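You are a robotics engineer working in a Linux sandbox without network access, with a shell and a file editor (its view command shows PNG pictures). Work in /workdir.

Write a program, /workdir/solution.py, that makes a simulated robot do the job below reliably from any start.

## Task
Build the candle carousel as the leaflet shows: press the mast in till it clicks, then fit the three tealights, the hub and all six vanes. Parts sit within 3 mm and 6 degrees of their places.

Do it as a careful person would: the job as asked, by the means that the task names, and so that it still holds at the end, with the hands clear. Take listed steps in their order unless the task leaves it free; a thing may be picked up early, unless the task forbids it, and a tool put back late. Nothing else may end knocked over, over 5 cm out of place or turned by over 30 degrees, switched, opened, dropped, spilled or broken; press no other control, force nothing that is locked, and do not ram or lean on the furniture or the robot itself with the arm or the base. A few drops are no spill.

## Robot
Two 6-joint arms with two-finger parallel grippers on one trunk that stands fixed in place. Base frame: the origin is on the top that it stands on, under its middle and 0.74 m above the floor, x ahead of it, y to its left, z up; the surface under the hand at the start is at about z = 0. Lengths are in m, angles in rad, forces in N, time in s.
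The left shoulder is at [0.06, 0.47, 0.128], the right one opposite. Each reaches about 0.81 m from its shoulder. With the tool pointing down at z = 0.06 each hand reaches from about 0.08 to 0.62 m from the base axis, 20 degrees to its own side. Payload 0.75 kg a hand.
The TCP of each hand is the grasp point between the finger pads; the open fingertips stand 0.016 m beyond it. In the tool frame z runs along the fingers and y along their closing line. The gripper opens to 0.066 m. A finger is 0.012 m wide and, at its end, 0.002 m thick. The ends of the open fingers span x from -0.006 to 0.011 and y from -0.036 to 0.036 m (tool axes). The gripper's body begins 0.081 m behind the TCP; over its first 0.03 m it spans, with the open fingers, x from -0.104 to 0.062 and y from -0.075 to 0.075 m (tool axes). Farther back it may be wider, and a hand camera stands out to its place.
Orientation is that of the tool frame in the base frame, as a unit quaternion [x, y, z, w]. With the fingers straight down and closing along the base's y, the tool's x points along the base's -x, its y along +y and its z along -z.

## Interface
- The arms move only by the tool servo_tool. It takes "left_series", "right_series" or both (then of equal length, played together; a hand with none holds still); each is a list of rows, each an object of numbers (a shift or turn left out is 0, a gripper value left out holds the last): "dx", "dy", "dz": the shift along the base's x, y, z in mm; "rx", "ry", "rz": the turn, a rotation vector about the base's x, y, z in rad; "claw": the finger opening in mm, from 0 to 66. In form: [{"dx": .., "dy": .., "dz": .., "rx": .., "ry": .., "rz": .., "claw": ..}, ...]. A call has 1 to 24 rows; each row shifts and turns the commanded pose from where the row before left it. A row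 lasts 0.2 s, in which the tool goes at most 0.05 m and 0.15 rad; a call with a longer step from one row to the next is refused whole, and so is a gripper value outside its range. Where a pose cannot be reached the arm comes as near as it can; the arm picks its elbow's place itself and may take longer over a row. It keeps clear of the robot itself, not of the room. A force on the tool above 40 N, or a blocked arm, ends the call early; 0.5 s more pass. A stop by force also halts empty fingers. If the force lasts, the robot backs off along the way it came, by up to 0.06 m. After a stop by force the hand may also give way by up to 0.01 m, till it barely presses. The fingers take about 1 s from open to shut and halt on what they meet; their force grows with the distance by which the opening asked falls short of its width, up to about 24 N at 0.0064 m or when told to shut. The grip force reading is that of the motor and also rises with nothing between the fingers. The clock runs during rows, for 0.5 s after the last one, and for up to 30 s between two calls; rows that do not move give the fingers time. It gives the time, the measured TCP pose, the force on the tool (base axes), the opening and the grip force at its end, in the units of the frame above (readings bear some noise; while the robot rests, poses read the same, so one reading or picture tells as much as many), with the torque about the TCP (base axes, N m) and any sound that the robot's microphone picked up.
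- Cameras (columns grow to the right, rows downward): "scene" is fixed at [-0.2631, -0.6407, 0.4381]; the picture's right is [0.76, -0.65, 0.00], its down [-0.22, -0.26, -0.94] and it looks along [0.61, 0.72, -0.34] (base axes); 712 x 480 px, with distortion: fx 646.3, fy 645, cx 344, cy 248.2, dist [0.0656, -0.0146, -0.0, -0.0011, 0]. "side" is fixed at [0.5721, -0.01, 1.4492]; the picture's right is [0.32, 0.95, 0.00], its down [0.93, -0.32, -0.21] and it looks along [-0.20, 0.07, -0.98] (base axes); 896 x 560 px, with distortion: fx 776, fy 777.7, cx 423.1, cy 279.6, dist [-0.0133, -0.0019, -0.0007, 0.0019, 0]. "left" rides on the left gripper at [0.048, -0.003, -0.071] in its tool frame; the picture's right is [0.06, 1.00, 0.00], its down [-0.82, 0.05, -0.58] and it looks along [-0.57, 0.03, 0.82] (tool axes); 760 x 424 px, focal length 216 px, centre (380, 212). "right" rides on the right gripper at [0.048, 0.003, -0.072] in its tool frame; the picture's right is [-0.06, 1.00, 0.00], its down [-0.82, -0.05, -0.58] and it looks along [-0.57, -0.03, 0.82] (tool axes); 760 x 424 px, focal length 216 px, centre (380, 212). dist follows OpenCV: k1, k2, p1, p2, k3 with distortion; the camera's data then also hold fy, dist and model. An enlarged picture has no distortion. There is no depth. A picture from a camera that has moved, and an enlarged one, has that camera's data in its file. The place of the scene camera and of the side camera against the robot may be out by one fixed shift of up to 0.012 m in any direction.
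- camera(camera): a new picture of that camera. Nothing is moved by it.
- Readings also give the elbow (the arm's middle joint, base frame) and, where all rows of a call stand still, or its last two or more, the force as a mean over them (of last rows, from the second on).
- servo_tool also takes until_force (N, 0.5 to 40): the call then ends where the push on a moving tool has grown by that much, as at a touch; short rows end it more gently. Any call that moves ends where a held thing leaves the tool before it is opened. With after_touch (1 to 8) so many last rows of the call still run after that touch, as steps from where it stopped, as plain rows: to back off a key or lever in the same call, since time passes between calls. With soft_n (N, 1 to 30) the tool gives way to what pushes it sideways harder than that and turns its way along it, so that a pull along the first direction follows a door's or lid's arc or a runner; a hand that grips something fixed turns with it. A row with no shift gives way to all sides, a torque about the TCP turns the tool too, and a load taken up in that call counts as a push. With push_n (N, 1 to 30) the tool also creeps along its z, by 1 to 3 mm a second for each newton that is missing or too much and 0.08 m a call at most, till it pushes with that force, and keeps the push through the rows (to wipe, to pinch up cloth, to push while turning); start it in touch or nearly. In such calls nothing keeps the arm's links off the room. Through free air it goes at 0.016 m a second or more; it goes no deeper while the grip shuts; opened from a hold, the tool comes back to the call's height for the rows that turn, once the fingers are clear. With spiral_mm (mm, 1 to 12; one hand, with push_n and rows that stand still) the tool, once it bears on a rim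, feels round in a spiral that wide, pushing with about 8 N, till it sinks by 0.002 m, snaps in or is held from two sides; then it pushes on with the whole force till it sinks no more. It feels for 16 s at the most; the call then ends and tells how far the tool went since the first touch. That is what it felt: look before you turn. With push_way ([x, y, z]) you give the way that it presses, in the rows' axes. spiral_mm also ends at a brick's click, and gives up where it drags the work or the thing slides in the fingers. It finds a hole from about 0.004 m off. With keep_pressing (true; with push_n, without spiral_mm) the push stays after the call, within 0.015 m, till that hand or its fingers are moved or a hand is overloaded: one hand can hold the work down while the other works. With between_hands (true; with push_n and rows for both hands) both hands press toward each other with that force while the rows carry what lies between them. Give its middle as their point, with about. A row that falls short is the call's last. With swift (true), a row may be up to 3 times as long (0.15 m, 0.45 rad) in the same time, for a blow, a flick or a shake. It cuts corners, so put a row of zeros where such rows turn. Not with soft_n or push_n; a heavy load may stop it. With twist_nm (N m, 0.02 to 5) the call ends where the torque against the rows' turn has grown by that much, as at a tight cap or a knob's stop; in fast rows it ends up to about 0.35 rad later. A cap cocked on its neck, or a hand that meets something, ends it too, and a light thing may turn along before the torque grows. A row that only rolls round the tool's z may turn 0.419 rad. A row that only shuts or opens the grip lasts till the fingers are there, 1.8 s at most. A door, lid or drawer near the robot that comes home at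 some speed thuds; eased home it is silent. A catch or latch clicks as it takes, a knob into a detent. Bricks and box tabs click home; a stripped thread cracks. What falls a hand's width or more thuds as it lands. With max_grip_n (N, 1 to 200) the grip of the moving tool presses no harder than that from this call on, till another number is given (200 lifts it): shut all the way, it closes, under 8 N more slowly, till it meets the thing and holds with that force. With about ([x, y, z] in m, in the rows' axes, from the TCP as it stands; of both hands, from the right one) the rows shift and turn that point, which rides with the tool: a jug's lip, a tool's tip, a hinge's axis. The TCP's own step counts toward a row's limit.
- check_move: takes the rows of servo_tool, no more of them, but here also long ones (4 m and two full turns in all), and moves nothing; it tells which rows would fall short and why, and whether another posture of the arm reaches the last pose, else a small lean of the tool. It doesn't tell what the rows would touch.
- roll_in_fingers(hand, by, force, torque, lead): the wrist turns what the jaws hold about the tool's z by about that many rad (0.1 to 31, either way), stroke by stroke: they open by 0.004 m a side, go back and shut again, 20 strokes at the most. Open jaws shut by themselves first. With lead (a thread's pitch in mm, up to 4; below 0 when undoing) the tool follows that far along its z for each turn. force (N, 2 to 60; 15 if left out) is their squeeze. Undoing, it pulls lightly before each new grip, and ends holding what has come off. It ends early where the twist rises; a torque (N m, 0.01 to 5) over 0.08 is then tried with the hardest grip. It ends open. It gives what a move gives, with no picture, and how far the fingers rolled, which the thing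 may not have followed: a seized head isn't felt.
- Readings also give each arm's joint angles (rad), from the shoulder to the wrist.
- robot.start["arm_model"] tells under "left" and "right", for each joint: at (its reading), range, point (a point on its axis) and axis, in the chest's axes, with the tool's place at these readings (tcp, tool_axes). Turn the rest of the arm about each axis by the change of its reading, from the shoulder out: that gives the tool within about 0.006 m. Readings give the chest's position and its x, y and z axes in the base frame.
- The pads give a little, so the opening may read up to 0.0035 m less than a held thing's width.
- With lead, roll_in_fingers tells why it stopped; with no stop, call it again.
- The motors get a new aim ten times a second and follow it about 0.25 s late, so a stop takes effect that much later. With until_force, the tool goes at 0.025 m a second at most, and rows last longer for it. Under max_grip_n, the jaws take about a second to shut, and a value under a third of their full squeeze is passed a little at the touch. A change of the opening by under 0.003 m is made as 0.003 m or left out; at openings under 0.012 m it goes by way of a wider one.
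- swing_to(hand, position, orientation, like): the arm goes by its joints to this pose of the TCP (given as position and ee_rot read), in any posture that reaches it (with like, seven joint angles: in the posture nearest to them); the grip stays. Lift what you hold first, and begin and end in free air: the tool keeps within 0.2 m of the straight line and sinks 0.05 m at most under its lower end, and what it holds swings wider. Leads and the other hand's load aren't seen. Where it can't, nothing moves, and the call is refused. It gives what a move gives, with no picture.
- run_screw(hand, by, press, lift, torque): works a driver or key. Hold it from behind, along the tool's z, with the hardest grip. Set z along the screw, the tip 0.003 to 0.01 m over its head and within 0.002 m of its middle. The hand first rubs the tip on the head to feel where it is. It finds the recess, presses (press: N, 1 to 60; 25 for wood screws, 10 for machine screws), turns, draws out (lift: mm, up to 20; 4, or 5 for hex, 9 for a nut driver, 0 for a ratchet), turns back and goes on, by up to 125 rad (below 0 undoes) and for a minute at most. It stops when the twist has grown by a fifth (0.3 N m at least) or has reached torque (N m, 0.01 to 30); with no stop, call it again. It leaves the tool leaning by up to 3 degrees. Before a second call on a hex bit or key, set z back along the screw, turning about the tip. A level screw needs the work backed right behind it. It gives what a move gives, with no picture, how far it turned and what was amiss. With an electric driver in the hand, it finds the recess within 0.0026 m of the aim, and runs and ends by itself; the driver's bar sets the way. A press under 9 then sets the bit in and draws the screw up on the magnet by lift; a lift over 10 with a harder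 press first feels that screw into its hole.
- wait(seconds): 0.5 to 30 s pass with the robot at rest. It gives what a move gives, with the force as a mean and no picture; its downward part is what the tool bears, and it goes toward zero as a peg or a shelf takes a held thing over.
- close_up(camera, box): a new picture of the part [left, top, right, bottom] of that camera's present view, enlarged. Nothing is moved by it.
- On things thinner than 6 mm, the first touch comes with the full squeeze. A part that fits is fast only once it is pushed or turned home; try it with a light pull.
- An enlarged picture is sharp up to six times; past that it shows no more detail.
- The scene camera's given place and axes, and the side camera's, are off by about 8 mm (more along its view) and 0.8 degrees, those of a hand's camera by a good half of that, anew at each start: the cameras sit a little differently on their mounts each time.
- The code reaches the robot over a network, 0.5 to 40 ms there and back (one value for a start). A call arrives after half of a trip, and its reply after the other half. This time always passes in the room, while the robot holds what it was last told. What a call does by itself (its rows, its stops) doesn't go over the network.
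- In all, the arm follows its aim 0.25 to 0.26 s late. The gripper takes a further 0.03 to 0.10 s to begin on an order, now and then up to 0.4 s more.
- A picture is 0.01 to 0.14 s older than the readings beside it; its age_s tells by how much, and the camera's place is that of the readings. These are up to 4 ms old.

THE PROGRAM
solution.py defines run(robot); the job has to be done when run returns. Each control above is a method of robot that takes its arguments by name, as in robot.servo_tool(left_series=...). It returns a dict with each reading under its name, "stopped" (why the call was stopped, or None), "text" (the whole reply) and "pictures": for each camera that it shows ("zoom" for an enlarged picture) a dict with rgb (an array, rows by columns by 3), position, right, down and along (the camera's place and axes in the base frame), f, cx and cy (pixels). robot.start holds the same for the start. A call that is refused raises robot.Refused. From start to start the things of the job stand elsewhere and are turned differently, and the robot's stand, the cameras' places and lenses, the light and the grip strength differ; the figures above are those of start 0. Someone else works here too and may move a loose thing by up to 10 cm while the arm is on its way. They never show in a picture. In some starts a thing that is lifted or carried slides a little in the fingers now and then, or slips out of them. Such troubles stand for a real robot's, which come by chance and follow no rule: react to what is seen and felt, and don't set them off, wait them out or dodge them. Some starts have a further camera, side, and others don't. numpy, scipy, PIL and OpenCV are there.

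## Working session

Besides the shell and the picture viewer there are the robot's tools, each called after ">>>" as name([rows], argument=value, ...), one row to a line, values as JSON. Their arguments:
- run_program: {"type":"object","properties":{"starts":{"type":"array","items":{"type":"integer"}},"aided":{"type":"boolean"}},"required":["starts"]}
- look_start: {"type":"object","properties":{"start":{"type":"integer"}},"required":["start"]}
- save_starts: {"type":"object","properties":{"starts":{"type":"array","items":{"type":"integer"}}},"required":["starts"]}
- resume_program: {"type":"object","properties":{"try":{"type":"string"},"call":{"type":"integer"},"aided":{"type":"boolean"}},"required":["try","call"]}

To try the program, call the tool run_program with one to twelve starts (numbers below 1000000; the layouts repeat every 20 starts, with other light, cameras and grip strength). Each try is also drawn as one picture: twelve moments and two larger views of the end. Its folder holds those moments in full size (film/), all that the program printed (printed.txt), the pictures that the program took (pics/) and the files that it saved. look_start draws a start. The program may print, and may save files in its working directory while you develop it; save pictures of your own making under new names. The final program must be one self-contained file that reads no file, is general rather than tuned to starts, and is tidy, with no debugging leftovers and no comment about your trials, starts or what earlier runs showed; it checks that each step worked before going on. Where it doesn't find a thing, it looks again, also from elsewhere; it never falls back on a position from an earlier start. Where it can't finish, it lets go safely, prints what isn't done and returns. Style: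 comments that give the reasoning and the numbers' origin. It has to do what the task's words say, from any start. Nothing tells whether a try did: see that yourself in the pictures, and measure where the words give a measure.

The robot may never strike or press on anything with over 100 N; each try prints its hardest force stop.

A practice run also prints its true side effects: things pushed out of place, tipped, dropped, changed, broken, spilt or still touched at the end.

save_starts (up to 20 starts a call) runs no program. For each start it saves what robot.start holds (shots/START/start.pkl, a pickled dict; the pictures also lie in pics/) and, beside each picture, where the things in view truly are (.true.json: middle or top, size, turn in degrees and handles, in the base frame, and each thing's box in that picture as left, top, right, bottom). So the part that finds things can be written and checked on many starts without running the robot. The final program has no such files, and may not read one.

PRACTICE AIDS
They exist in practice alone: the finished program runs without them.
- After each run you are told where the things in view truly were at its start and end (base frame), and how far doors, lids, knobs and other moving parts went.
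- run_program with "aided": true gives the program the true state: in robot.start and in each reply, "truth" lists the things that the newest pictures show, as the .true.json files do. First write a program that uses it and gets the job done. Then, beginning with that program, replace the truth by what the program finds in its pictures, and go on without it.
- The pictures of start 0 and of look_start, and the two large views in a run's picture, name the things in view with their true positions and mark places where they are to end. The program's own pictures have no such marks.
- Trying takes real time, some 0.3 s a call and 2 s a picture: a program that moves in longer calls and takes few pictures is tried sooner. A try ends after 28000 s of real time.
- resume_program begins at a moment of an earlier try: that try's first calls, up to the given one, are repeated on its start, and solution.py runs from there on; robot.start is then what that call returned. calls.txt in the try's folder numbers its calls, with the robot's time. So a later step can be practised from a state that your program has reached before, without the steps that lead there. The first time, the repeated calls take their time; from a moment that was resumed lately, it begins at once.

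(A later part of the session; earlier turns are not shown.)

View /workdir/v/side0.png

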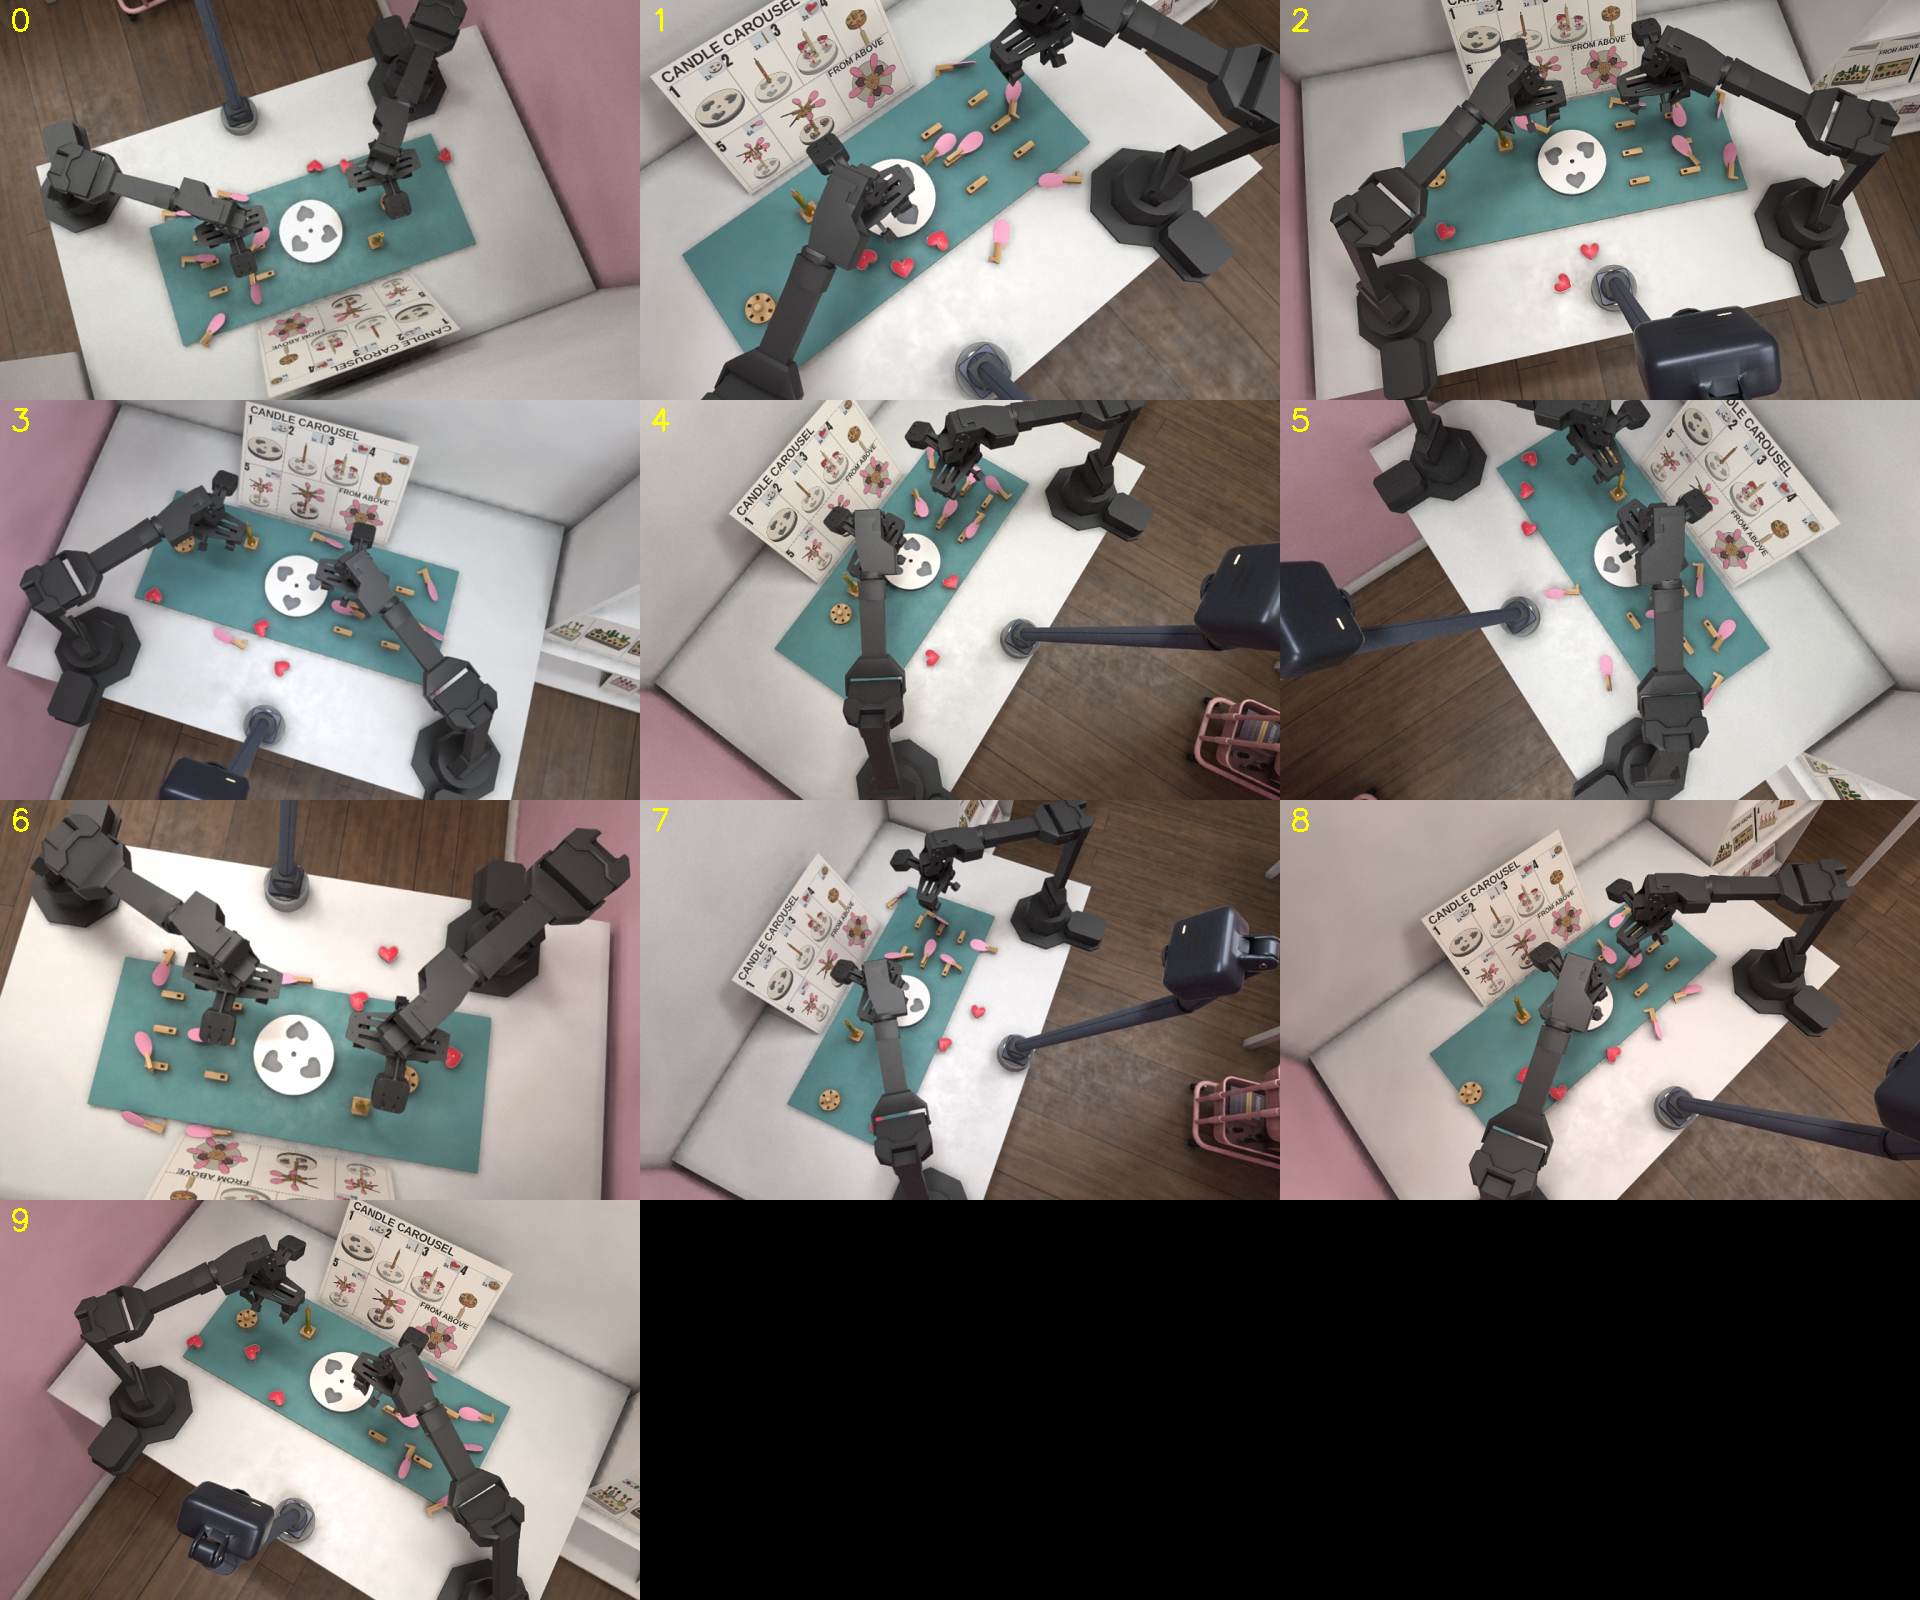

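View /workdir/v/scene0.png

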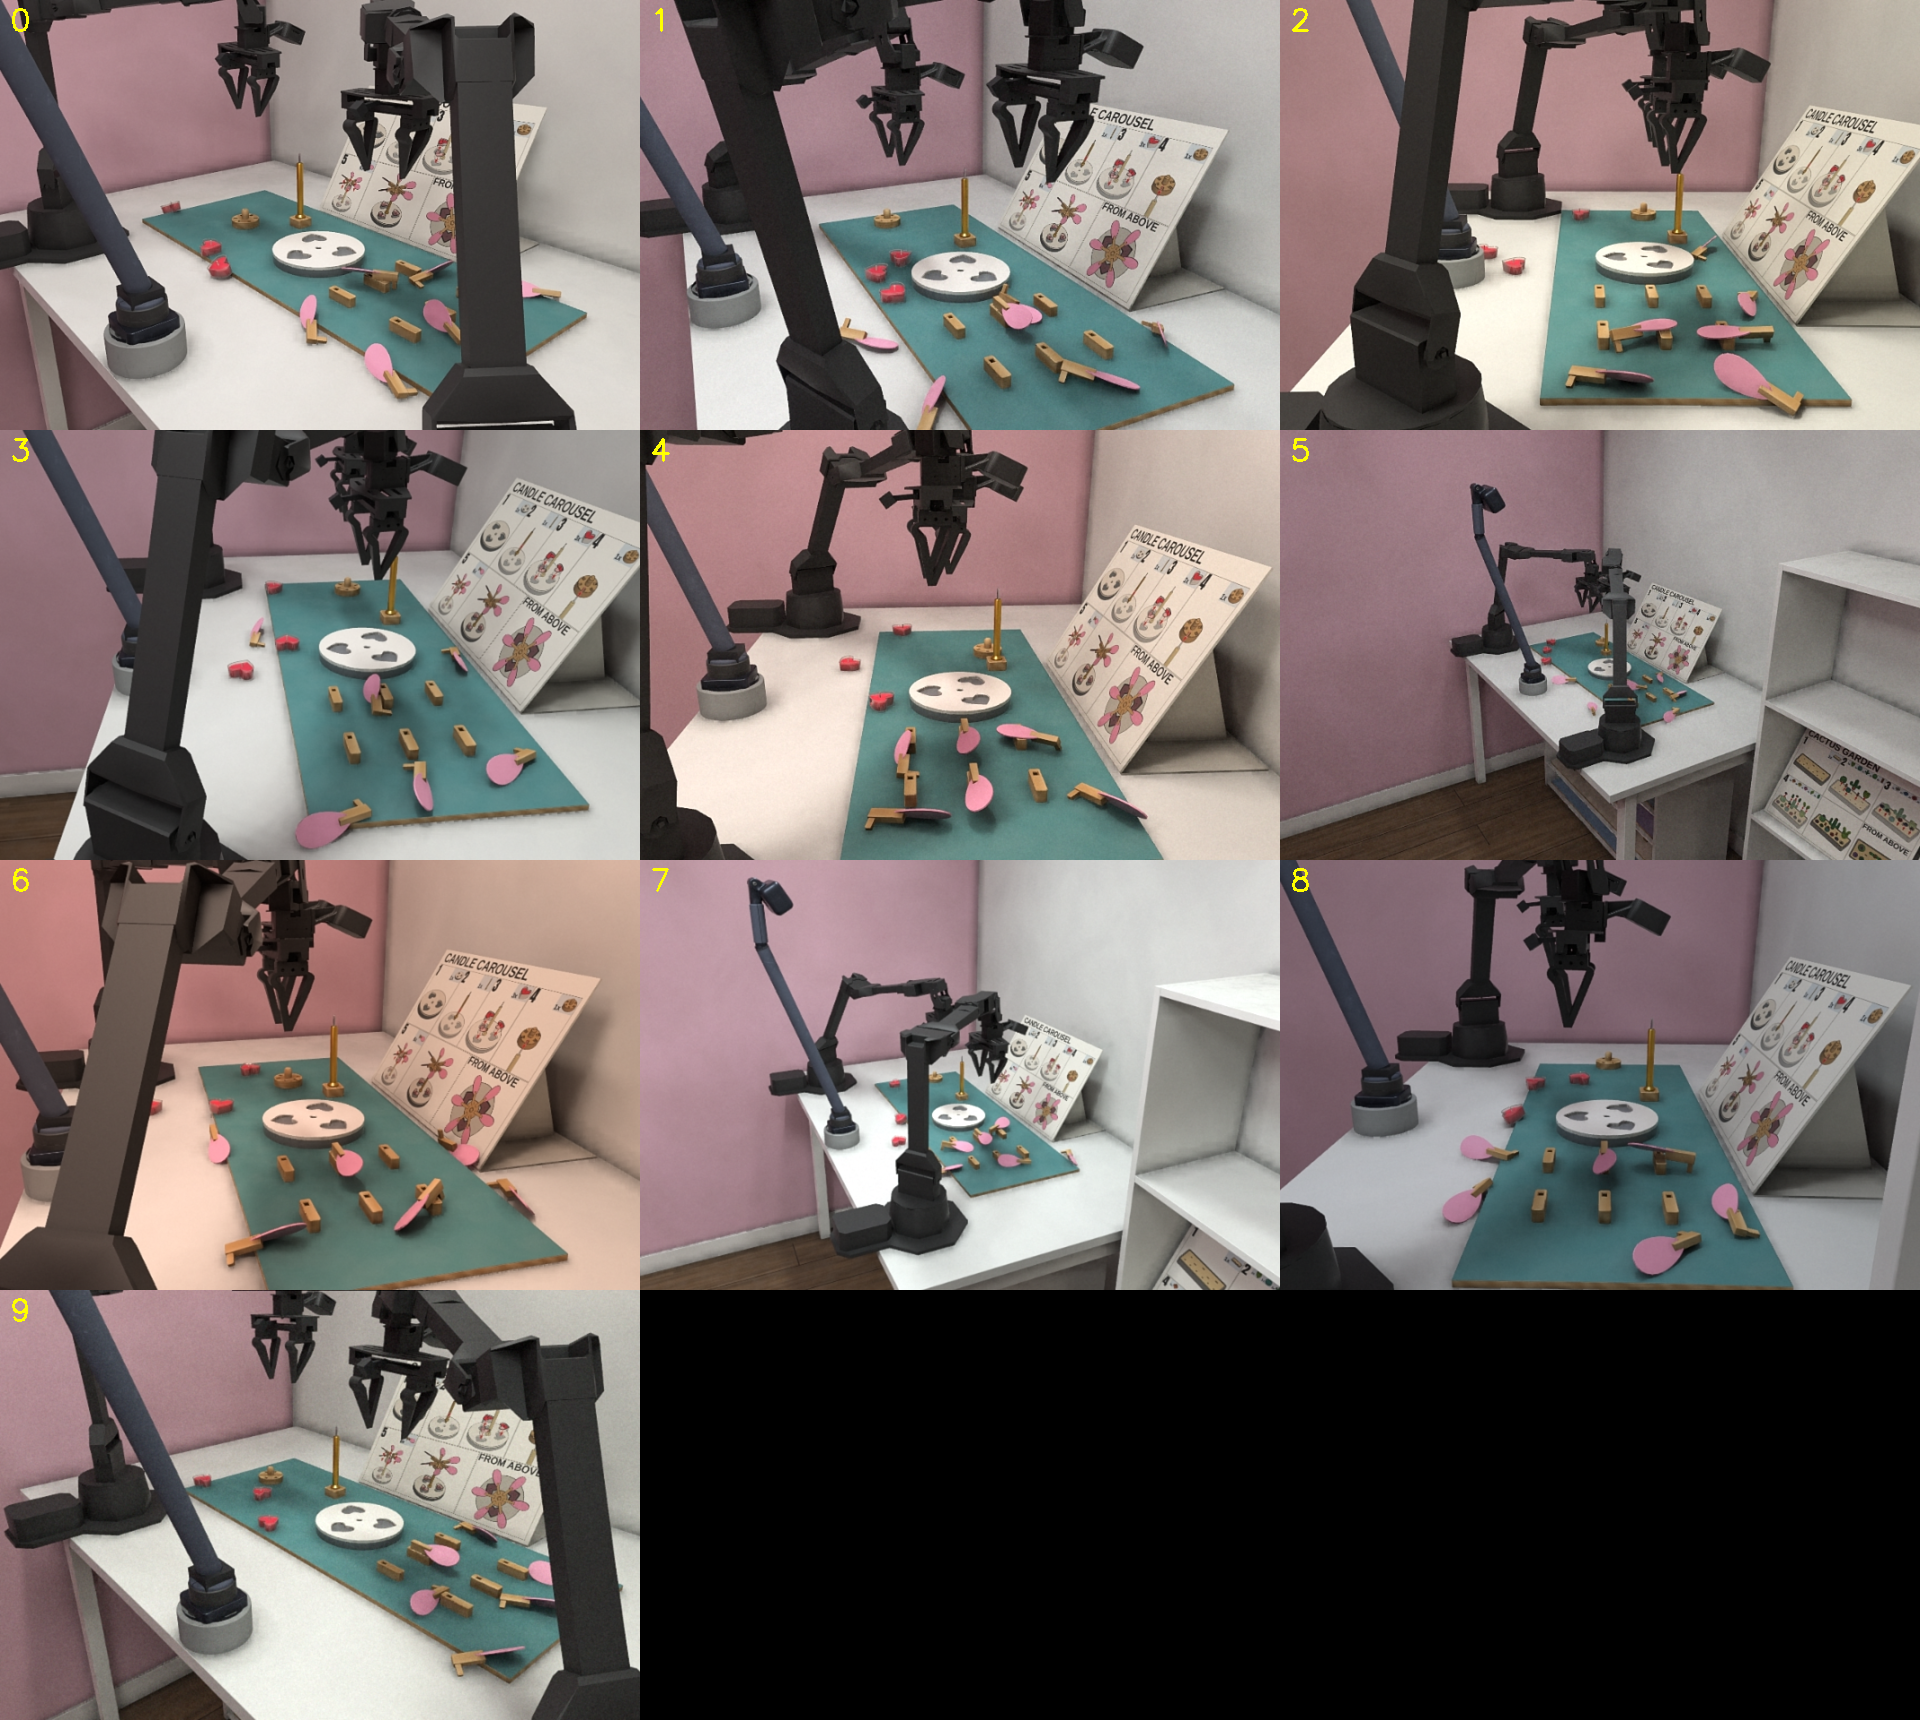

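```bash
cd /workdir; cat > solution.py <<'E'
import os, sys, time
import numpy as np
def run(robot):
    print(os.getcwd(), os.listdir('.'), sys.version, os.path.exists('/workdir/shots'), os.cpu_count())
    print(dir(robot))
    print(robot.start.get('truth'))
    t=time.time()
    r=robot.close_up(camera='scene', box=[470,90,712,380])
    print(time.time()-t, r['text'], {k:{a:(b if a!='rgb' else b.shape) for a,b in v.items()} for k,v in r['pictures'].items()})
    r=robot.close_up(camera='scene', box=[220,300,400,460])
    r=robot.close_up(camera='scene', box=[340,310,500,440])
    r=robot.close_up(camera='scene', box=[340,160,440,280])
    r=robot.close_up(camera='scene', box=[200,260,430,330])
    t=time.time()
    r=robot.camera(camera='right')
    print(time.time()-t, r['text'], r.keys())
    t=time.time()
    r=robot.servo_tool(right_series=[{'dz':10}])
    print(time.time()-t, r['text'], r.keys(), r['pictures'].keys())
    r=robot.close_up(camera='right', box=[320,60,446,130])
    print(r['text'], {k:{a:(b if a!='rgb' else b.shape) for a,b in v.items()} for k,v in r['pictures'].items()})
    r=robot.check_move(right_series=[{'dz':10},{'dx':400}])
    print(r)
E
```

```text
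(no output)
```

>>> run_program(starts=[4], aided=true)

```text
start 4: the program ran to its end; ended at 1 s after 9 calls; force stops 0; side effects: none; picture: runs/002_start4/film.png
truly, at the start (base frame, m): red heart tealight middle [0.234, -0.03, 0.021], turned -115.0 degrees; red heart tealight middle [0.165, 0.166, 0.012], turned -52.0 degrees; red heart tealight middle [0.266, 0.356, 0.021], turned 12.0 degrees; fan hub middle [0.436, 0.206, 0.026], turned 144.0 degrees; petal vane middle [0.279, -0.211, 0.02], turned 86.0 degrees; petal vane middle [0.358, -0.195, 0.029], turned -90.0 degrees; petal vane middle [0.445, -0.177, 0.022], turned 143.0 degrees; petal vane middle [0.281, -0.352, 0.019], turned -17.0 degrees; petal vane middle [0.358, -0.32, 0.029], turned -90.0 degrees; petal vane middle [0.502, -0.337, 0.019], turned -58.0 degrees; brass mast middle [0.443, 0.13, 0.088], turned -90.0 degrees; carousel base middle [0.363, -0.02, 0.019], turned -90.0 degrees; teal work board middle [0.373, -0.02, 0.014], turned -90.0 degrees; candle carousel leaflet middle [0.643, -0.037, 0.133], turned -90.0 degrees
truly, at the end (base frame, m): red heart tealight middle [0.234, -0.03, 0.021], turned -115.0 degrees; red heart tealight middle [0.165, 0.166, 0.012], turned -52.0 degrees; red heart tealight middle [0.266, 0.356, 0.021], turned 12.0 degrees; fan hub middle [0.436, 0.206, 0.026], turned 144.0 degrees; petal vane middle [0.279, -0.211, 0.02], turned 86.0 degrees; petal vane middle [0.358, -0.195, 0.029], turned -90.0 degrees; petal vane middle [0.445, -0.177, 0.022], turned 143.0 degrees; petal vane middle [0.281, -0.352, 0.019], turned -17.0 degrees; petal vane middle [0.358, -0.32, 0.029], turned -90.0 degrees; petal vane middle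 [0.502, -0.337, 0.019], turned -58.0 degrees; brass mast middle [0.443, 0.13, 0.088], turned -90.0 degrees; carousel base middle [0.363, -0.02, 0.019], turned -90.0 degrees; teal work board middle [0.373, -0.02, 0.014], turned -90.0 degrees; candle carousel leaflet middle [0.643, -0.037, 0.133], turned -90.0 degrees
3.9, 'cx': 361.9, 'cy': 917.7, 'age_s': 0.037, 'rgb': (424, 760, 3)}}
{'stopped': None, 'text': 'right hand would fall short: row 2 (row 2: joint 5 at its end (1 is at the shoulder); short by 0.261 m and 0.0 rad; no clear posture reaches the last pose from here)', 'right hand would fall short': 'row 2 (row 2: joint 5 at its end (1 is at the shoulder); short by 0.261 m and 0.0 rad; no clear posture reaches the last pose from here)', 'truth': [{'name': 'red heart tealight', 'centre': [0.234, -0.03, 0.021], 'size': [0.043, 0.036, 0.024], 'yaw': -115.0, 'tilt': 0, 'foot_top_z': [0.009, 0.033]}, {'name': 'red heart tealight', 'centre': [0.165, 0.166, 0.012], 'size': [0.043, 0.036, 0.024], 'yaw': -52.0, 'tilt': 0, 'foot_top_z': [0.0, 0.024]}, {'name': 'red heart tealight', 'centre': [0.266, 0.356, 0.021], 'size': [0.043, 0.036, 0.024], 'yaw': 12.0, 'tilt': 0, 'foot_top_z': [0.009, 0.033]}, {'name': 'fan hub', 'centre': [0.436, 0.206, 0.026], 'size': [0.056, 0.056, 0.034], 'yaw': 144.0, 'tilt': 0, 'foot_top_z': [0.009, 0.043]}, {'name': 'petal vane', 'centre': [0.279, -0.211, 0.02], 'size': [0.091, 0.03, 0.035], 'yaw': 86.0, 'tilt': 83, 'foot_top_z': [-0.003, 0.043]}, {'name': 'petal vane', 'centre': [0.358, -0.195, 0.029], 'size': [0.091, 0.03, 0.035], 'yaw': -90.0, 'tilt': 0, 'foot_top_z': [0.012, 0.047]}, {'name': 'petal vane', 'centre': [0.445, -0.177, 0.022], 'size': [0.091, 0.03, 0.035], 'yaw': 143.0, 'tilt': 35, 'foot_top_z': [-0.004, 0.048]}, {'name': 'petal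 vane', 'centre': [0.281, -0.352, 0.019], 'size': [0.091, 0.03, 0.035], 'yaw': -17.0, 'tilt': 80, 'foot_top_z': [-0.004, 0.042]}, {'name': 'petal vane', 'centre': [0.358, -0.32, 0.029], 'size': [0.091, 0.03, 0.035], 'yaw': -90.0, 'tilt': 0, 'foot_top_z': [0.012, 0.047]}, {'name': 'petal vane', 'centre': [0.502, -0.337, 0.019], 'size': [0.091, 0.03, 0.035], 'yaw': -58.0, 'tilt': 80, 'foot_top_z': [-0.004, 0.042]}, {'name': 'brass mast', 'centre': [0.443, 0.13, 0.088], 'size': [0.022, 0.022, 0.15], 'yaw': -90.0, 'tilt': 0, 'foot_top_z': [0.013, 0.163]}, {'name': 'carousel base', 'centre': [0.363, -0.02, 0.019], 'size': [0.164, 0.164, 0.02], 'yaw': -90.0, 'tilt': 0, 'foot_top_z': [0.009, 0.029]}, {'name': 'teal work board', 'centre': [0.373, -0.02, 0.014], 'size': [0.8, 0.32, 0.027], 'yaw': -90.0, 'tilt': 0, 'foot_top_z': [0.0, 0.027]}, {'name': 'candle carousel leaflet', 'centre': [0.643, -0.037, 0.133], 'size': [0.42, 0.193, 0.265], 'yaw': -90.0, 'tilt': 0, 'foot_top_z': [0.0, 0.265]}], 'pictures': {}}
```

```bash
cd /workdir; ls -R runs/002_start4; cut -c1-900 runs/002_start4/printed.txt; cat runs/002_start4/calls.txt
```

```text
runs/002_start4:
calls.txt
film
film.png
pics
printed.txt
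solution.py

runs/002_start4/film:
00_0s.png
01_0s.png
02_0s.png
03_0s.png
04_0s.png
05_0s.png
06_1s.png
07_1s.png
08_1s.png
09_1s.png
10_1s.png
11_1s.png

runs/002_start4/pics:
000_left.json
000_left.png
000_right.json
000_right.png
000_scene.json
000_scene.png
000_side.json
000_side.png
001_zoom.json
001_zoom.png
002_zoom.json
002_zoom.png
003_zoom.json
003_zoom.png
004_zoom.json
004_zoom.png
005_zoom.json
005_zoom.png
006_right.json
006_right.png
008_zoom.json
008_zoom.png
/workdir/runs/002_start4 ['.link', 'solution.py', 'printed.txt', 'pics'] 3.13.15 (main, Aug  5 2026, 12:25:43) [GCC 15.3.0] True 2
['Refused', '__class__', '__delattr__', '__dict__', '__dir__', '__doc__', '__eq__', '__firstlineno__', '__format__', '__ge__', '__getattr__', '__getattribute__', '__getstate__', '__gt__', '__hash__', '__init__', '__init_subclass__', '__le__', '__lt__', '__module__', '__ne__', '__new__', '__reduce__', '__reduce_ex__', '__repr__', '__setattr__', '__sizeof__', '__static_attributes__', '__str__', '__subclasshook__', '__weakref__', '_answer', '_n', 'start']
[{'name': 'red heart tealight', 'centre': [0.234, -0.03, 0.021], 'size': [0.043, 0.036, 0.024], 'yaw': -115.0, 'tilt': 0, 'foot_top_z': [0.009, 0.033]}, {'name': 'red heart tealight', 'centre': [0.165, 0.166, 0.012], 'size': [0.043, 0.036, 0.024], 'yaw': -52.0, 'tilt': 0, 'foot_top_z': [0.0, 0.024]}, {'name': 'red heart tealight', 'centre': [0.266, 0.356, 0.021], 'size': [0.043, 0.036, 0.024], 'yaw': 12.0, 'tilt': 0, 'foot_top_z': [0.009, 0.033]}, {'name': 'fan hub', 'centre': [0.436, 0.206, 0.026], 'size': [0.056, 0.056, 0.034], 'yaw': 144.0, 'tilt': 0, 'foot_top_z': [0.009, 0.043]}, {'name': 'petal vane', 'centre': [0.279, -0.211, 0.02], 'size': [0.091, 0.03, 0.035], 'yaw': 86.0, 'tilt': 83, 'foot_top_z': [-0.003, 0.043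]}, {'name': 'petal vane', 'centre': [0.358, -0.195, 0.029], 'size': [0.091, 0.03, 0.035], 'yaw': -90.0, 'tilt': 0, 'foot_top_z': [0.012, 0.047]}, {'name': 'petal vane',
1.1872937679290771 1.66 times; it has an f, cx and cy of its own {'zoom': {'position': array([ 0.278 , -0.9016,  0.4008]), 'right': array([ 0.9989, -0.0463,  0.    ]), 'down': array([-0.0156, -0.3357, -0.9418]), 'along': array([ 0.0436,  0.9408, -0.3361]), 'f': 1091.3, 'cx': 100.6, 'cy': 262.2, 'age_s': 0.03, 'rgb': (481, 712, 3)}}
0.5224833488464355 taken dict_keys(['stopped', 'text', 'taken', 'truth', 'pictures'])
0.6891129016876221 clock: 0.9
left_position: [0.3467, 0.0651, 0.222]
left_ee_rot: [0.003, 1.0, 0.008, -0.004]
left_contact_force: [-0.4, -0.5, 1.0]
left_wrist_torque: [0.06, 0.09, 0.01]
left_opening: 0.066
left_finger_force: 0.0
left_joint angles: [0.955, 0.55, 0.0, 0.787, -0.002, 1.822, 0.949]
left_elbow: [0.18, 0.3, 0.353]
right_position: [0.3091, -0.1675, 0.2645]
right_ee_rot: [-0.003, 1.0, -0.004, -0.005]
right_contact_force: [-3.8, -4.9, -4.1]
right_wrist_torque: [0.07, -0.13, 0.03]
right_opening: 0.066
right_finger_force: 0.1
right_joint angles: [0.881, 0.131, 0.0, 1.283, 0.003, 1.74, 0.876]
right_elbow: [0.1228, -0.394, 0.4182]
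right joints allow a turn about the tool's z of: [2.094, -3.84]
chest position: [-0.0001, 0.0, 0.1281]
chest axes: [[1.0, 0.0, 0.0], [0.0, 1.0, 0.0], [0.0, 0.0, 1.0]] dict_keys(['stopped', 'text', 'clock', 'left_position', 'left_ee_rot', 'left_contact_force', 'left_wrist_torque', 'left_opening', 'left_finger_force', 'left_joint angles', 'left_elbow', 'right_position', 'right_ee_rot', 'right_contact_force', 'right_wrist_torque', 'right_opening', 'right_finger_force', 'right_joint angles', 'right_elbow', "right joints allow a turn about the tool's z of", 'chest position', 'chest axes', 'truth', 'pictures']) dict_keys([])
6.03 times; it has an f, cx and cy of its own {'zoom': {'position': array([ 0.2615, -0.1641,  0.3364]), 'right': array([ 0.0556,  0.9985, -0.0079]), 'down': array([ 0.8235, -0.0414,  0.5659]), 'along': array([ 0.5647, -0.038 , -0.8244]), 'f': 1303.9, 'cx': 361.9, 'cy': 917.7, 'age_s': 0.037, 'rgb': (424, 760, 3)}}
{'stopped': None, 'text': 'right hand would fall short: row 2 (row 2: joint 5 at its end (1 is at the shoulder); short by 0.261 m and 0.0 rad; no clear posture reaches the last pose from here)', 'right hand would fall short': 'row 2 (row 2: joint 5 at its end (1 is at the shoulder); short by 0.261 m and 0.0 rad; no clear posture reaches the last pose from here)', 'truth': [{'name': 'red heart tealight', 'centre': [0.234, -0.03, 0.021], 'size': [0.043, 0.036, 0.024], 'yaw': -115.0, 'tilt': 0, 'foot_top_z': [0.009, 0.033]}, {'name': 'red heart tealight', 'centre': [0.165, 0.166, 0.012], 'size': [0.043, 0.036, 0.024], 'yaw': -52.0, 'tilt': 0, 'foot_top_z': [0.0, 0.024]}, {'name': 'red heart tealight', 'centre': [0.266, 0.356, 0.021], 'size': [0.043, 0.036, 0.024], 'yaw': 12.0, 'tilt': 0, 'foot_top_z': [0.009, 0.033]}, {'name': 'fan hub', 'centre': [0.436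, 0.206, 0.026], 'size': [0.056, 0.05
1 0.1 s close_up
2 0.1 s close_up
3 0.1 s close_up
4 0.1 s close_up
5 0.2 s close_up
6 0.2 s camera
7 0.9 s servo_tool
8 0.9 s close_up
9 0.9 s check_move
```

View /workdir/runs/002_start4/pics/001_zoom.png

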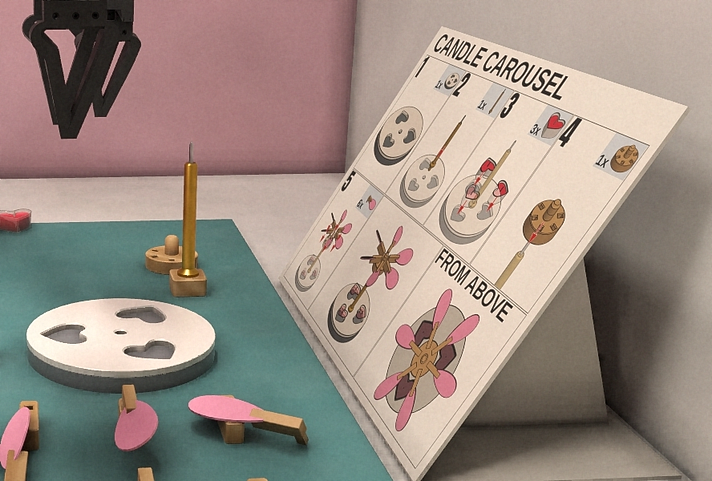

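View /workdir/runs/002_start4/pics/002_zoom.png

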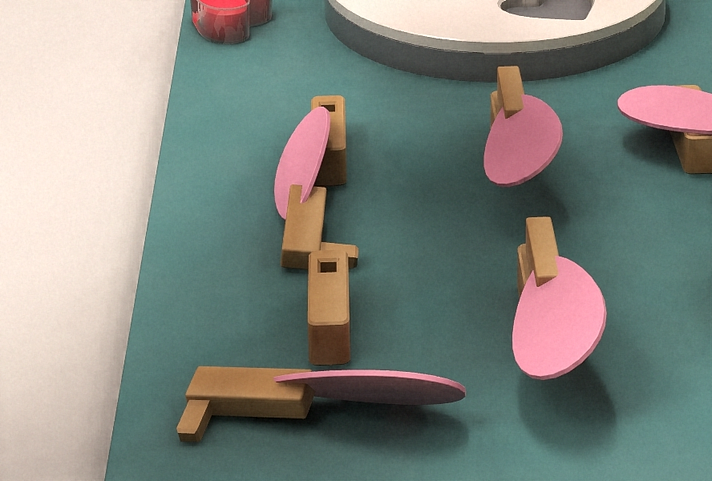

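View /workdir/runs/002_start4/pics/004_zoom.png

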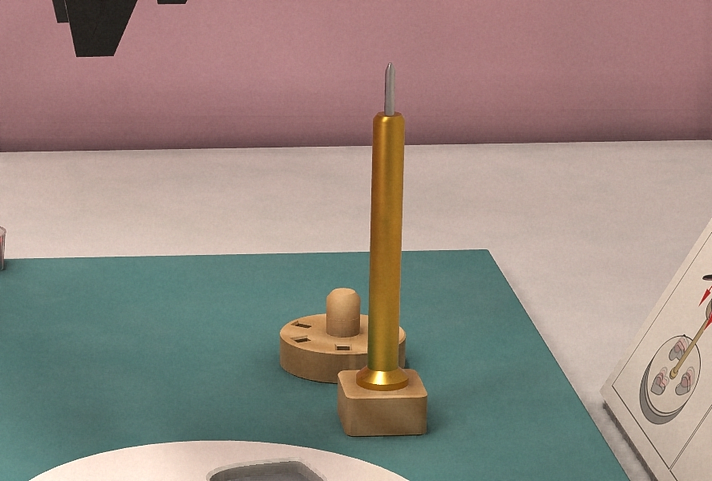

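View /workdir/runs/002_start4/pics/008_zoom.png

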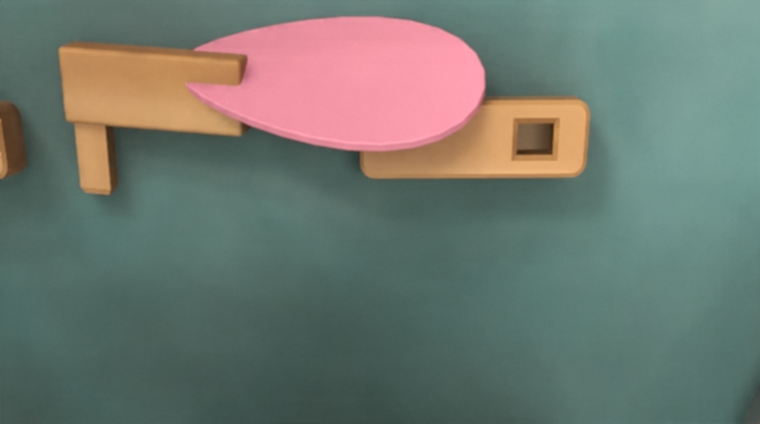

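View /workdir/runs/002_start4/film.png

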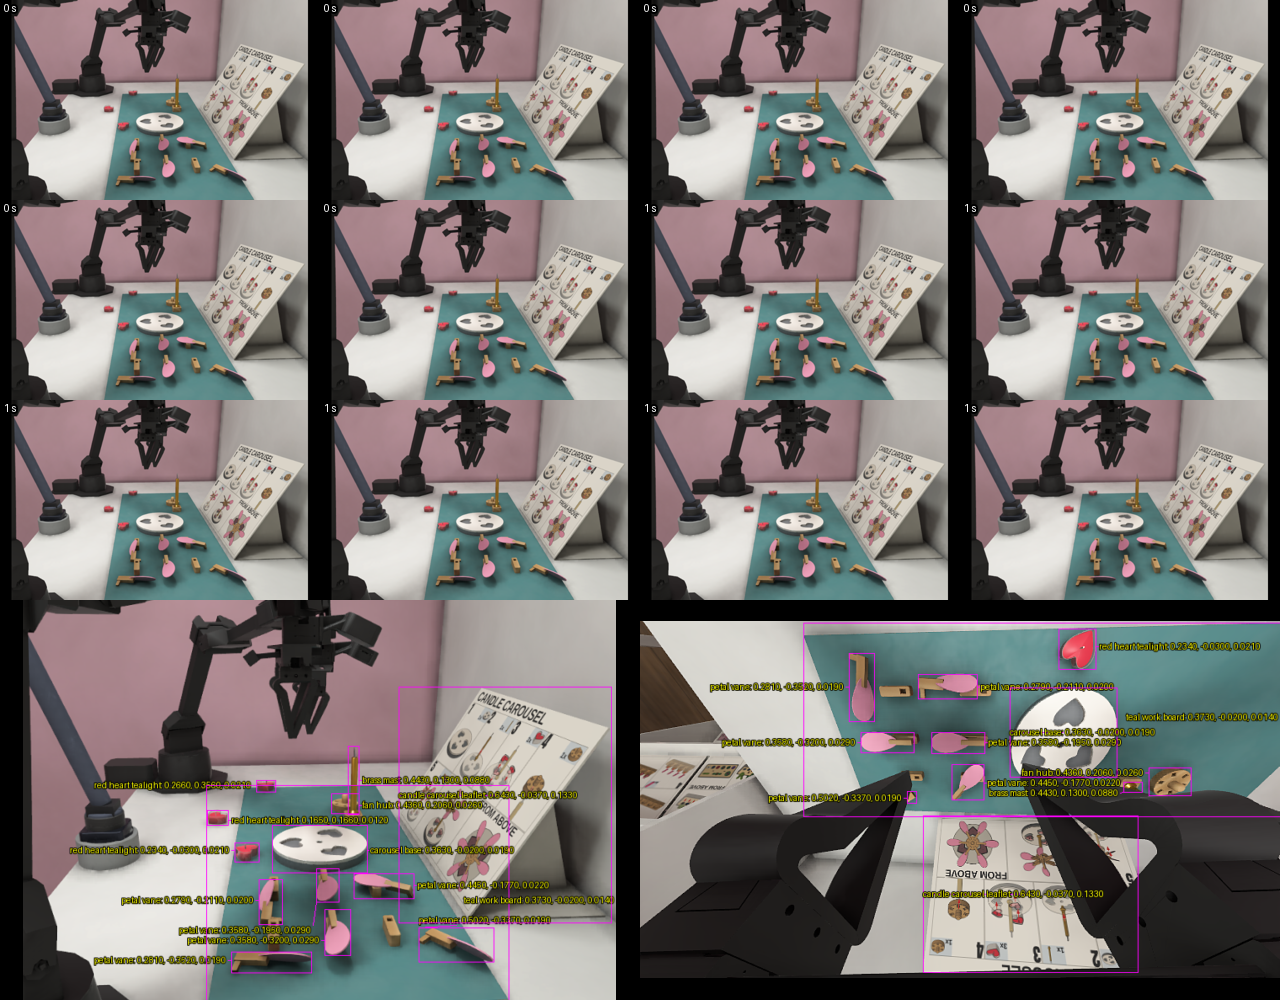

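```bash
mkdir -p /workdir/dev; cd /workdir/dev; cat > k0.py <<'E'
"""first-cut kinematics + motion helpers for experiments"""
import numpy as np, pickle, time
from scipy.spatial.transform import Rotation as Rot
def rv(v): return Rot.from_rotvec(v).as_matrix()
def lg(R): return Rot.from_matrix(R).as_rotvec()
def T(R=np.eye(3),p=(0,0,0)):
    M=np.eye(4);M[:3,:3]=R;M[:3,3]=p;return M
def inv(M): return T(M[:3,:3].T,-M[:3,:3].T@M[:3,3])
def Rx(a): return rv([a,0,0])
def Ry(a): return rv([0,a,0])
def Rz(a): return rv([0,0,a])
DOWN=np.diag([-1.,1,-1])
J=[0,1,3,4,5,6]
class Kin:
    def __init__(s,start,h):
        m=start['arm_model'][h]
        s.at=np.array(m['at'])[J]; s.rng=np.array(m['range'])[J]
        s.pt=np.array(m['point'])[J]+[0,0,0.128]; s.ax=np.array(m['axis'])[J]; s.ax/=np.linalg.norm(s.ax,axis=1)[:,None]
        s.M=T(Rot.from_matrix(np.array(m['tool_axes']).T).as_matrix(),np.array(m['tcp'])+[0,0,0.128])
    def fk(s,q,jac=False):
        A=np.eye(4);ax=[];pt=[]
        for i in range(6):
            ax.append(A[:3,:3]@s.ax[i]);pt.append(A[:3,:3]@s.pt[i]+A[:3,3])
            R=rv(s.ax[i]*(q[i]-s.at[i]));A=A@T(R,s.pt[i]-R@s.pt[i])
        M=A@s.M
        if jac:
            ax=np.array(ax);pt=np.array(pt)
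            return M,np.vstack([np.cross(ax,M[:3,3]-pt).T,ax.T])
        return M
    def ik(s,M,q):
        q=np.array(q,float)
        for _ in range(50):
            F,Jm=s.fk(q,True)
            e=np.r_[M[:3,3]-F[:3,3],lg(M[:3,:3]@F[:3,:3].T)]
            if np.abs(e).max()<1e-7:break
            d=np.linalg.solve(Jm.T@Jm+1e-6*np.eye(6),Jm.T@e)
            q+=d*min(1,0.3/np.abs(d).max())
        return q
def pose(r,h): return T(Rot.from_quat(r[h+'_ee_rot']).as_matrix(),r[h+'_position'])
def joints(r,h): return np.array(r[h+'_joint angles'])[J]
class Bot:
    def __init__(s,robot):
        s.robot=robot;s.r=robot.start
        s.cmd={h:pose(s.r,h) for h in('left','right')}
        s.kin={h:Kin(robot.start,h) for h in('left','right')}
        s.log=[];s.pics=[]
    def rows(s,h,M,claw=None,step=.04,rstep=.12,n=None):
        C=s.cmd[h];d=M[:3,3]-C[:3,3];w=lg(M[:3,:3]@C[:3,:3].T)
        n=n or max(1,int(np.ceil(max(np.linalg.norm(d)/step,np.linalg.norm(w)/rstep))))
        row=dict(zip(('dx','dy','dz','rx','ry','rz'),map(float,np.r_[d*1000,w]/n)))
        if claw is not None: row['claw']=claw
        return [row]*n
    def go(s,h,M,claw=None,still=0,step=.04,rstep=.12,n=None,**kw):
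        rows=s.rows(h,M,claw,step,rstep,n)+[{'dx':0.}]*still
        for i in range(0,len(rows),24):
            s.r=s.robot.servo_tool(**{h+'_series':rows[i:i+24]},**kw)
            if s.r['stopped']: print('STOP',s.r['stopped'])
        s.cmd[h]=M.copy()
        s.log.append((h,M.copy(),{k:v for k,v in s.r.items() if k not in('pictures',)}))
        return s.r
    def pic(s,cam,box=None,tag=''):
        r=s.robot.camera(camera=cam) if box is None else s.robot.close_up(camera=cam,box=[int(b) for b in box])
        p=dict(list(r['pictures'].values())[0]);p['cam']=cam;p['tag']=tag;p['read']={k:v for k,v in s.r.items() if k!='pictures'};p['box']=box
        s.pics.append(p);return p
    def save(s):
        pickle.dump({'log':s.log,'pics':s.pics,'start':{k:v for k,v in s.robot.start.items() if k!='pictures'}},open('data.pkl','wb'))
def zoombox(p,X,rad,W=760,H=424):
    d=np.array(X)-p['position'];z=d@p['along']
    u=p['cx']+p['f']*(d@p['right'])/z;v=p['cy']+p['f']*(d@p['down'])/z
    hh=min(H/2,max(H/12,p['f']*rad/z));hw=hh*W/H
    u=np.clip(u,hw,W-hw);v=np.clip(v,hh,H-hh)
    return [u-hw,v-hh,u+hw,v+hh]
E
cd ..; cat > solution.py <<'E'
import sys; sys.path.insert(0,'/workdir/dev')
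from k0 import *
np.set_printoptions(precision=4,suppress=True,linewidth=170)
def run(robot):
    b=Bot(robot);h='right';k=b.kin[h]
    t0=time.time()
    def rep(tag):
        q=joints(b.r,h);qc=k.ik(b.cmd[h],q);P=pose(b.r,h)
        print(tag,'t',b.r['clock'],'perr',(P[:3,3]-b.cmd[h][:3,3])*1000,'fk',(k.fk(q)[:3,3]-P[:3,3])*1000,'dq',(q-qc)*1000,b.r[h+'_contact_force'])
    b.go(h,b.cmd[h]);rep('zero')
    M0=T(DOWN,[.33,-.25,.15]);b.go(h,M0);rep('M0')
    b.r=robot.wait(seconds=2);rep('wait')
    b.go(h,b.cmd[h]);rep('zero')
    for ax in range(3):
        for d in [1]*6+[-1]*12+[1]*6:
            M=b.cmd[h].copy();M[ax,3]+=d*.001;b.go(h,M);rep(f'ax{ax} {d}')
    rng=np.random.default_rng(0)
    for i in range(12):
        M=T(rv(rng.normal(size=3)*.3)@DOWN,[.3,-.25,.2]+rng.uniform(-.07,.07,3));b.go(h,M);rep('rand')
        b.r=robot.wait(seconds=1);rep('   w')
    print(time.time()-t0);b.save()
E
```

```text
(no output)
```

>>> run_program(starts=[4])

```text
start 4: the program ran to its end; ended at 96 s after 100 calls; force stops 0; side effects: none; picture: runs/003_start4/film.png
truly, at the start (base frame, m): red heart tealight middle [0.234, -0.03, 0.021], turned -115.0 degrees; red heart tealight middle [0.165, 0.166, 0.012], turned -52.0 degrees; red heart tealight middle [0.266, 0.356, 0.021], turned 12.0 degrees; fan hub middle [0.436, 0.206, 0.026], turned 144.0 degrees; petal vane middle [0.279, -0.211, 0.02], turned 86.0 degrees; petal vane middle [0.358, -0.195, 0.029], turned -90.0 degrees; petal vane middle [0.445, -0.177, 0.022], turned 143.0 degrees; petal vane middle [0.281, -0.352, 0.019], turned -17.0 degrees; petal vane middle [0.358, -0.32, 0.029], turned -90.0 degrees; petal vane middle [0.502, -0.337, 0.019], turned -58.0 degrees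; brass mast middle [0.443, 0.13, 0.088], turned -90.0 degrees; carousel base middle [0.363, -0.02, 0.019], turned -90.0 degrees; teal work board middle [0.373, -0.02, 0.014], turned -90.0 degrees; candle carousel leaflet middle [0.643, -0.037, 0.133], turned -90.0 degrees
truly, at the end (base frame, m): red heart tealight middle [0.234, -0.03, 0.021], turned -115.0 degrees; red heart tealight middle [0.165, 0.166, 0.012], turned -52.0 degrees; red heart tealight middle [0.266, 0.356, 0.021], turned 12.0 degrees; fan hub middle [0.436, 0.206, 0.026], turned 144.0 degrees; petal vane middle [0.279, -0.211, 0.02], turned 86.0 degrees; petal vane middle [0.358, -0.195, 0.029], turned -90.0 degrees; petal vane middle [0.445, -0.177, 0.022], turned 143.0 degrees; petal vane middle [0.281, -0.352, 0.019], turned -17.0 degrees; petal vane middle [0.358, -0.32, 0.029], turned -90.0 degrees; petal vane middle [0.502, -0.337, 0.019], turned -58.0 degrees; brass mast middle [0.443, 0.13, 0.088], turned -90.0 degrees; carousel base middle [0.363, -0.02, 0.019], turned -90.0 degrees; teal work board middle [0.373, -0.02, 0.014], turned -90.0 degrees; candle carousel leaflet middle [0.643, -0.037, 0.133], turned -90.0 degrees

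   w t 70.5 perr [ 0.9003  1.4126 -1.5065] fk [ 0.1743 -0.559  -0.0692] dq [ 4.5154  8.4525 -5.1605 -7.5192  1.0191 12.096 ] [5.4, 4.1, 1.3]
rand t 71.8 perr [-4.6169 -2.4759 -0.9643] fk [-0.0281  0.1079  0.1783] dq [ -0.5741 -14.7859  20.5741   3.6592  -2.0465  -1.5061] [-4.2, -2.5, -2.5]
   w t 73.3 perr [-4.0169 -2.4759 -0.5643] fk [-0.1964  0.1529 -0.7119] dq [ -0.5741 -12.7859  19.5741   2.6592  -2.0465  -1.5061] [-4.5, -2.7, -1.1]
rand t 75.0 perr [-0.0084  1.3504  4.3661] fk [ 0.2951 -0.      0.3335] dq [ -1.0099 -13.8815  -1.5374   5.4296  -7.9846  -1.7875] [1.7, 0.6, 1.6]
   w t 76.5 perr [0.0916 0.6504 3.9661] fk [-0.0372 -0.1267 -0.3278] dq [ -1.0099 -11.8815   0.4627   3.4296  -5.9846  -1.7875] [-1.1, 0.0, 1.8]
rand t 77.8 perr [ 0.6087 -0.9142 -1.5617] fk [-0.3437  0.2962 -0.0012] dq [-2.2679  4.5143  0.5525  0.6817  1.581   2.8139] [3.6, 4.8, 0.9]
   w t 79.3 perr [ 0.4087 -0.9142 -1.5617] fk [-0.4618  0.5278 -0.0646] dq [-2.2679  4.5143  0.5525  2.6817  1.581   0.8139] [3.2, 4.5, 0.7]
rand t 81.2 perr [-2.5384 -0.7021  0.8538] fk [-0.1398 -0.0813 -0.0654] dq [ -2.4073 -10.7433  11.4968   4.6651  -1.7074   3.6603] [-3.8, -1.6, -1.1]
   w t 82.7 perr [-2.3384 -0.7021  1.0538] fk [-0.0253  0.3904  0.4592] dq [ -2.4073 -10.7433   9.4968   6.6651  -1.7074   2.6603] [-3.5, -0.8, -0.3]
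rand t 84.0 perr [-0.5117 -4.3078  3.5005] fk [-0.1293 -0.1203  0.0593] dq [ -9.8409 -23.7243  14.2541  -1.6997  -2.0521   4.3255] [0.3, 0.4, 1.8]
   w t 85.5 perr [-1.0117 -4.1078  2.5005] fk [-0.3289 -0.3139 -0.0363] dq [ -9.8409 -22.7243  18.2541   1.3003  -4.0521   4.3255] [-0.3, -1.5, 1.1]
rand t 87.8 perr [-3.2854 -0.4899  2.017 ] fk [0.1821 0.5431 0.4779] dq [ -3.1845 -16.3121   8.9549  16.0216  -3.5937  -6.2397] [-3.0, -4.0, -1.4]
   w t 89.3 perr [-2.6854 -0.5899  2.117 ] fk [-0.1413 -0.1456  0.0102] dq [ -3.1845 -14.3121   8.9549  12.0216  -1.5937  -6.2397] [-4.7, -3.6, -1.0]
rand t 91.0 perr [ 0.1535  0.9825 -1.1793] fk [ 0.0847  0.5879 -0.2254] dq [-5.1447  8.637  -6.316  13.7699  2.4167 -5.3066] [4.0, 3.1, 2.8]
   w t 92.6 perr [-0.1465  1.2825 -1.2793] fk [-0.4122  0.34   -0.1841] dq [-3.1447  6.637  -4.316  13.7699  2.4167 -5.3066] [4.1, 3.0, 1.4]
rand t 94.9 perr [1.0307 1.1249 5.5984] fk [-0.1918  0.0553 -0.0528] dq [  5.3173  -8.2049 -14.5173  -5.7146  -2.7781  17.5595] [-0.5, 0.7, 1.9]
   w t 96.4 perr [0.3307 1.4249 5.1984] fk [-0.2563  0.0658 -0.0296] dq [  5.3173  -8.2049 -11.5173  -1.7146  -2.7782  17.5595] [-0.1, 1.2, 1.2]
104.20315480232239
```

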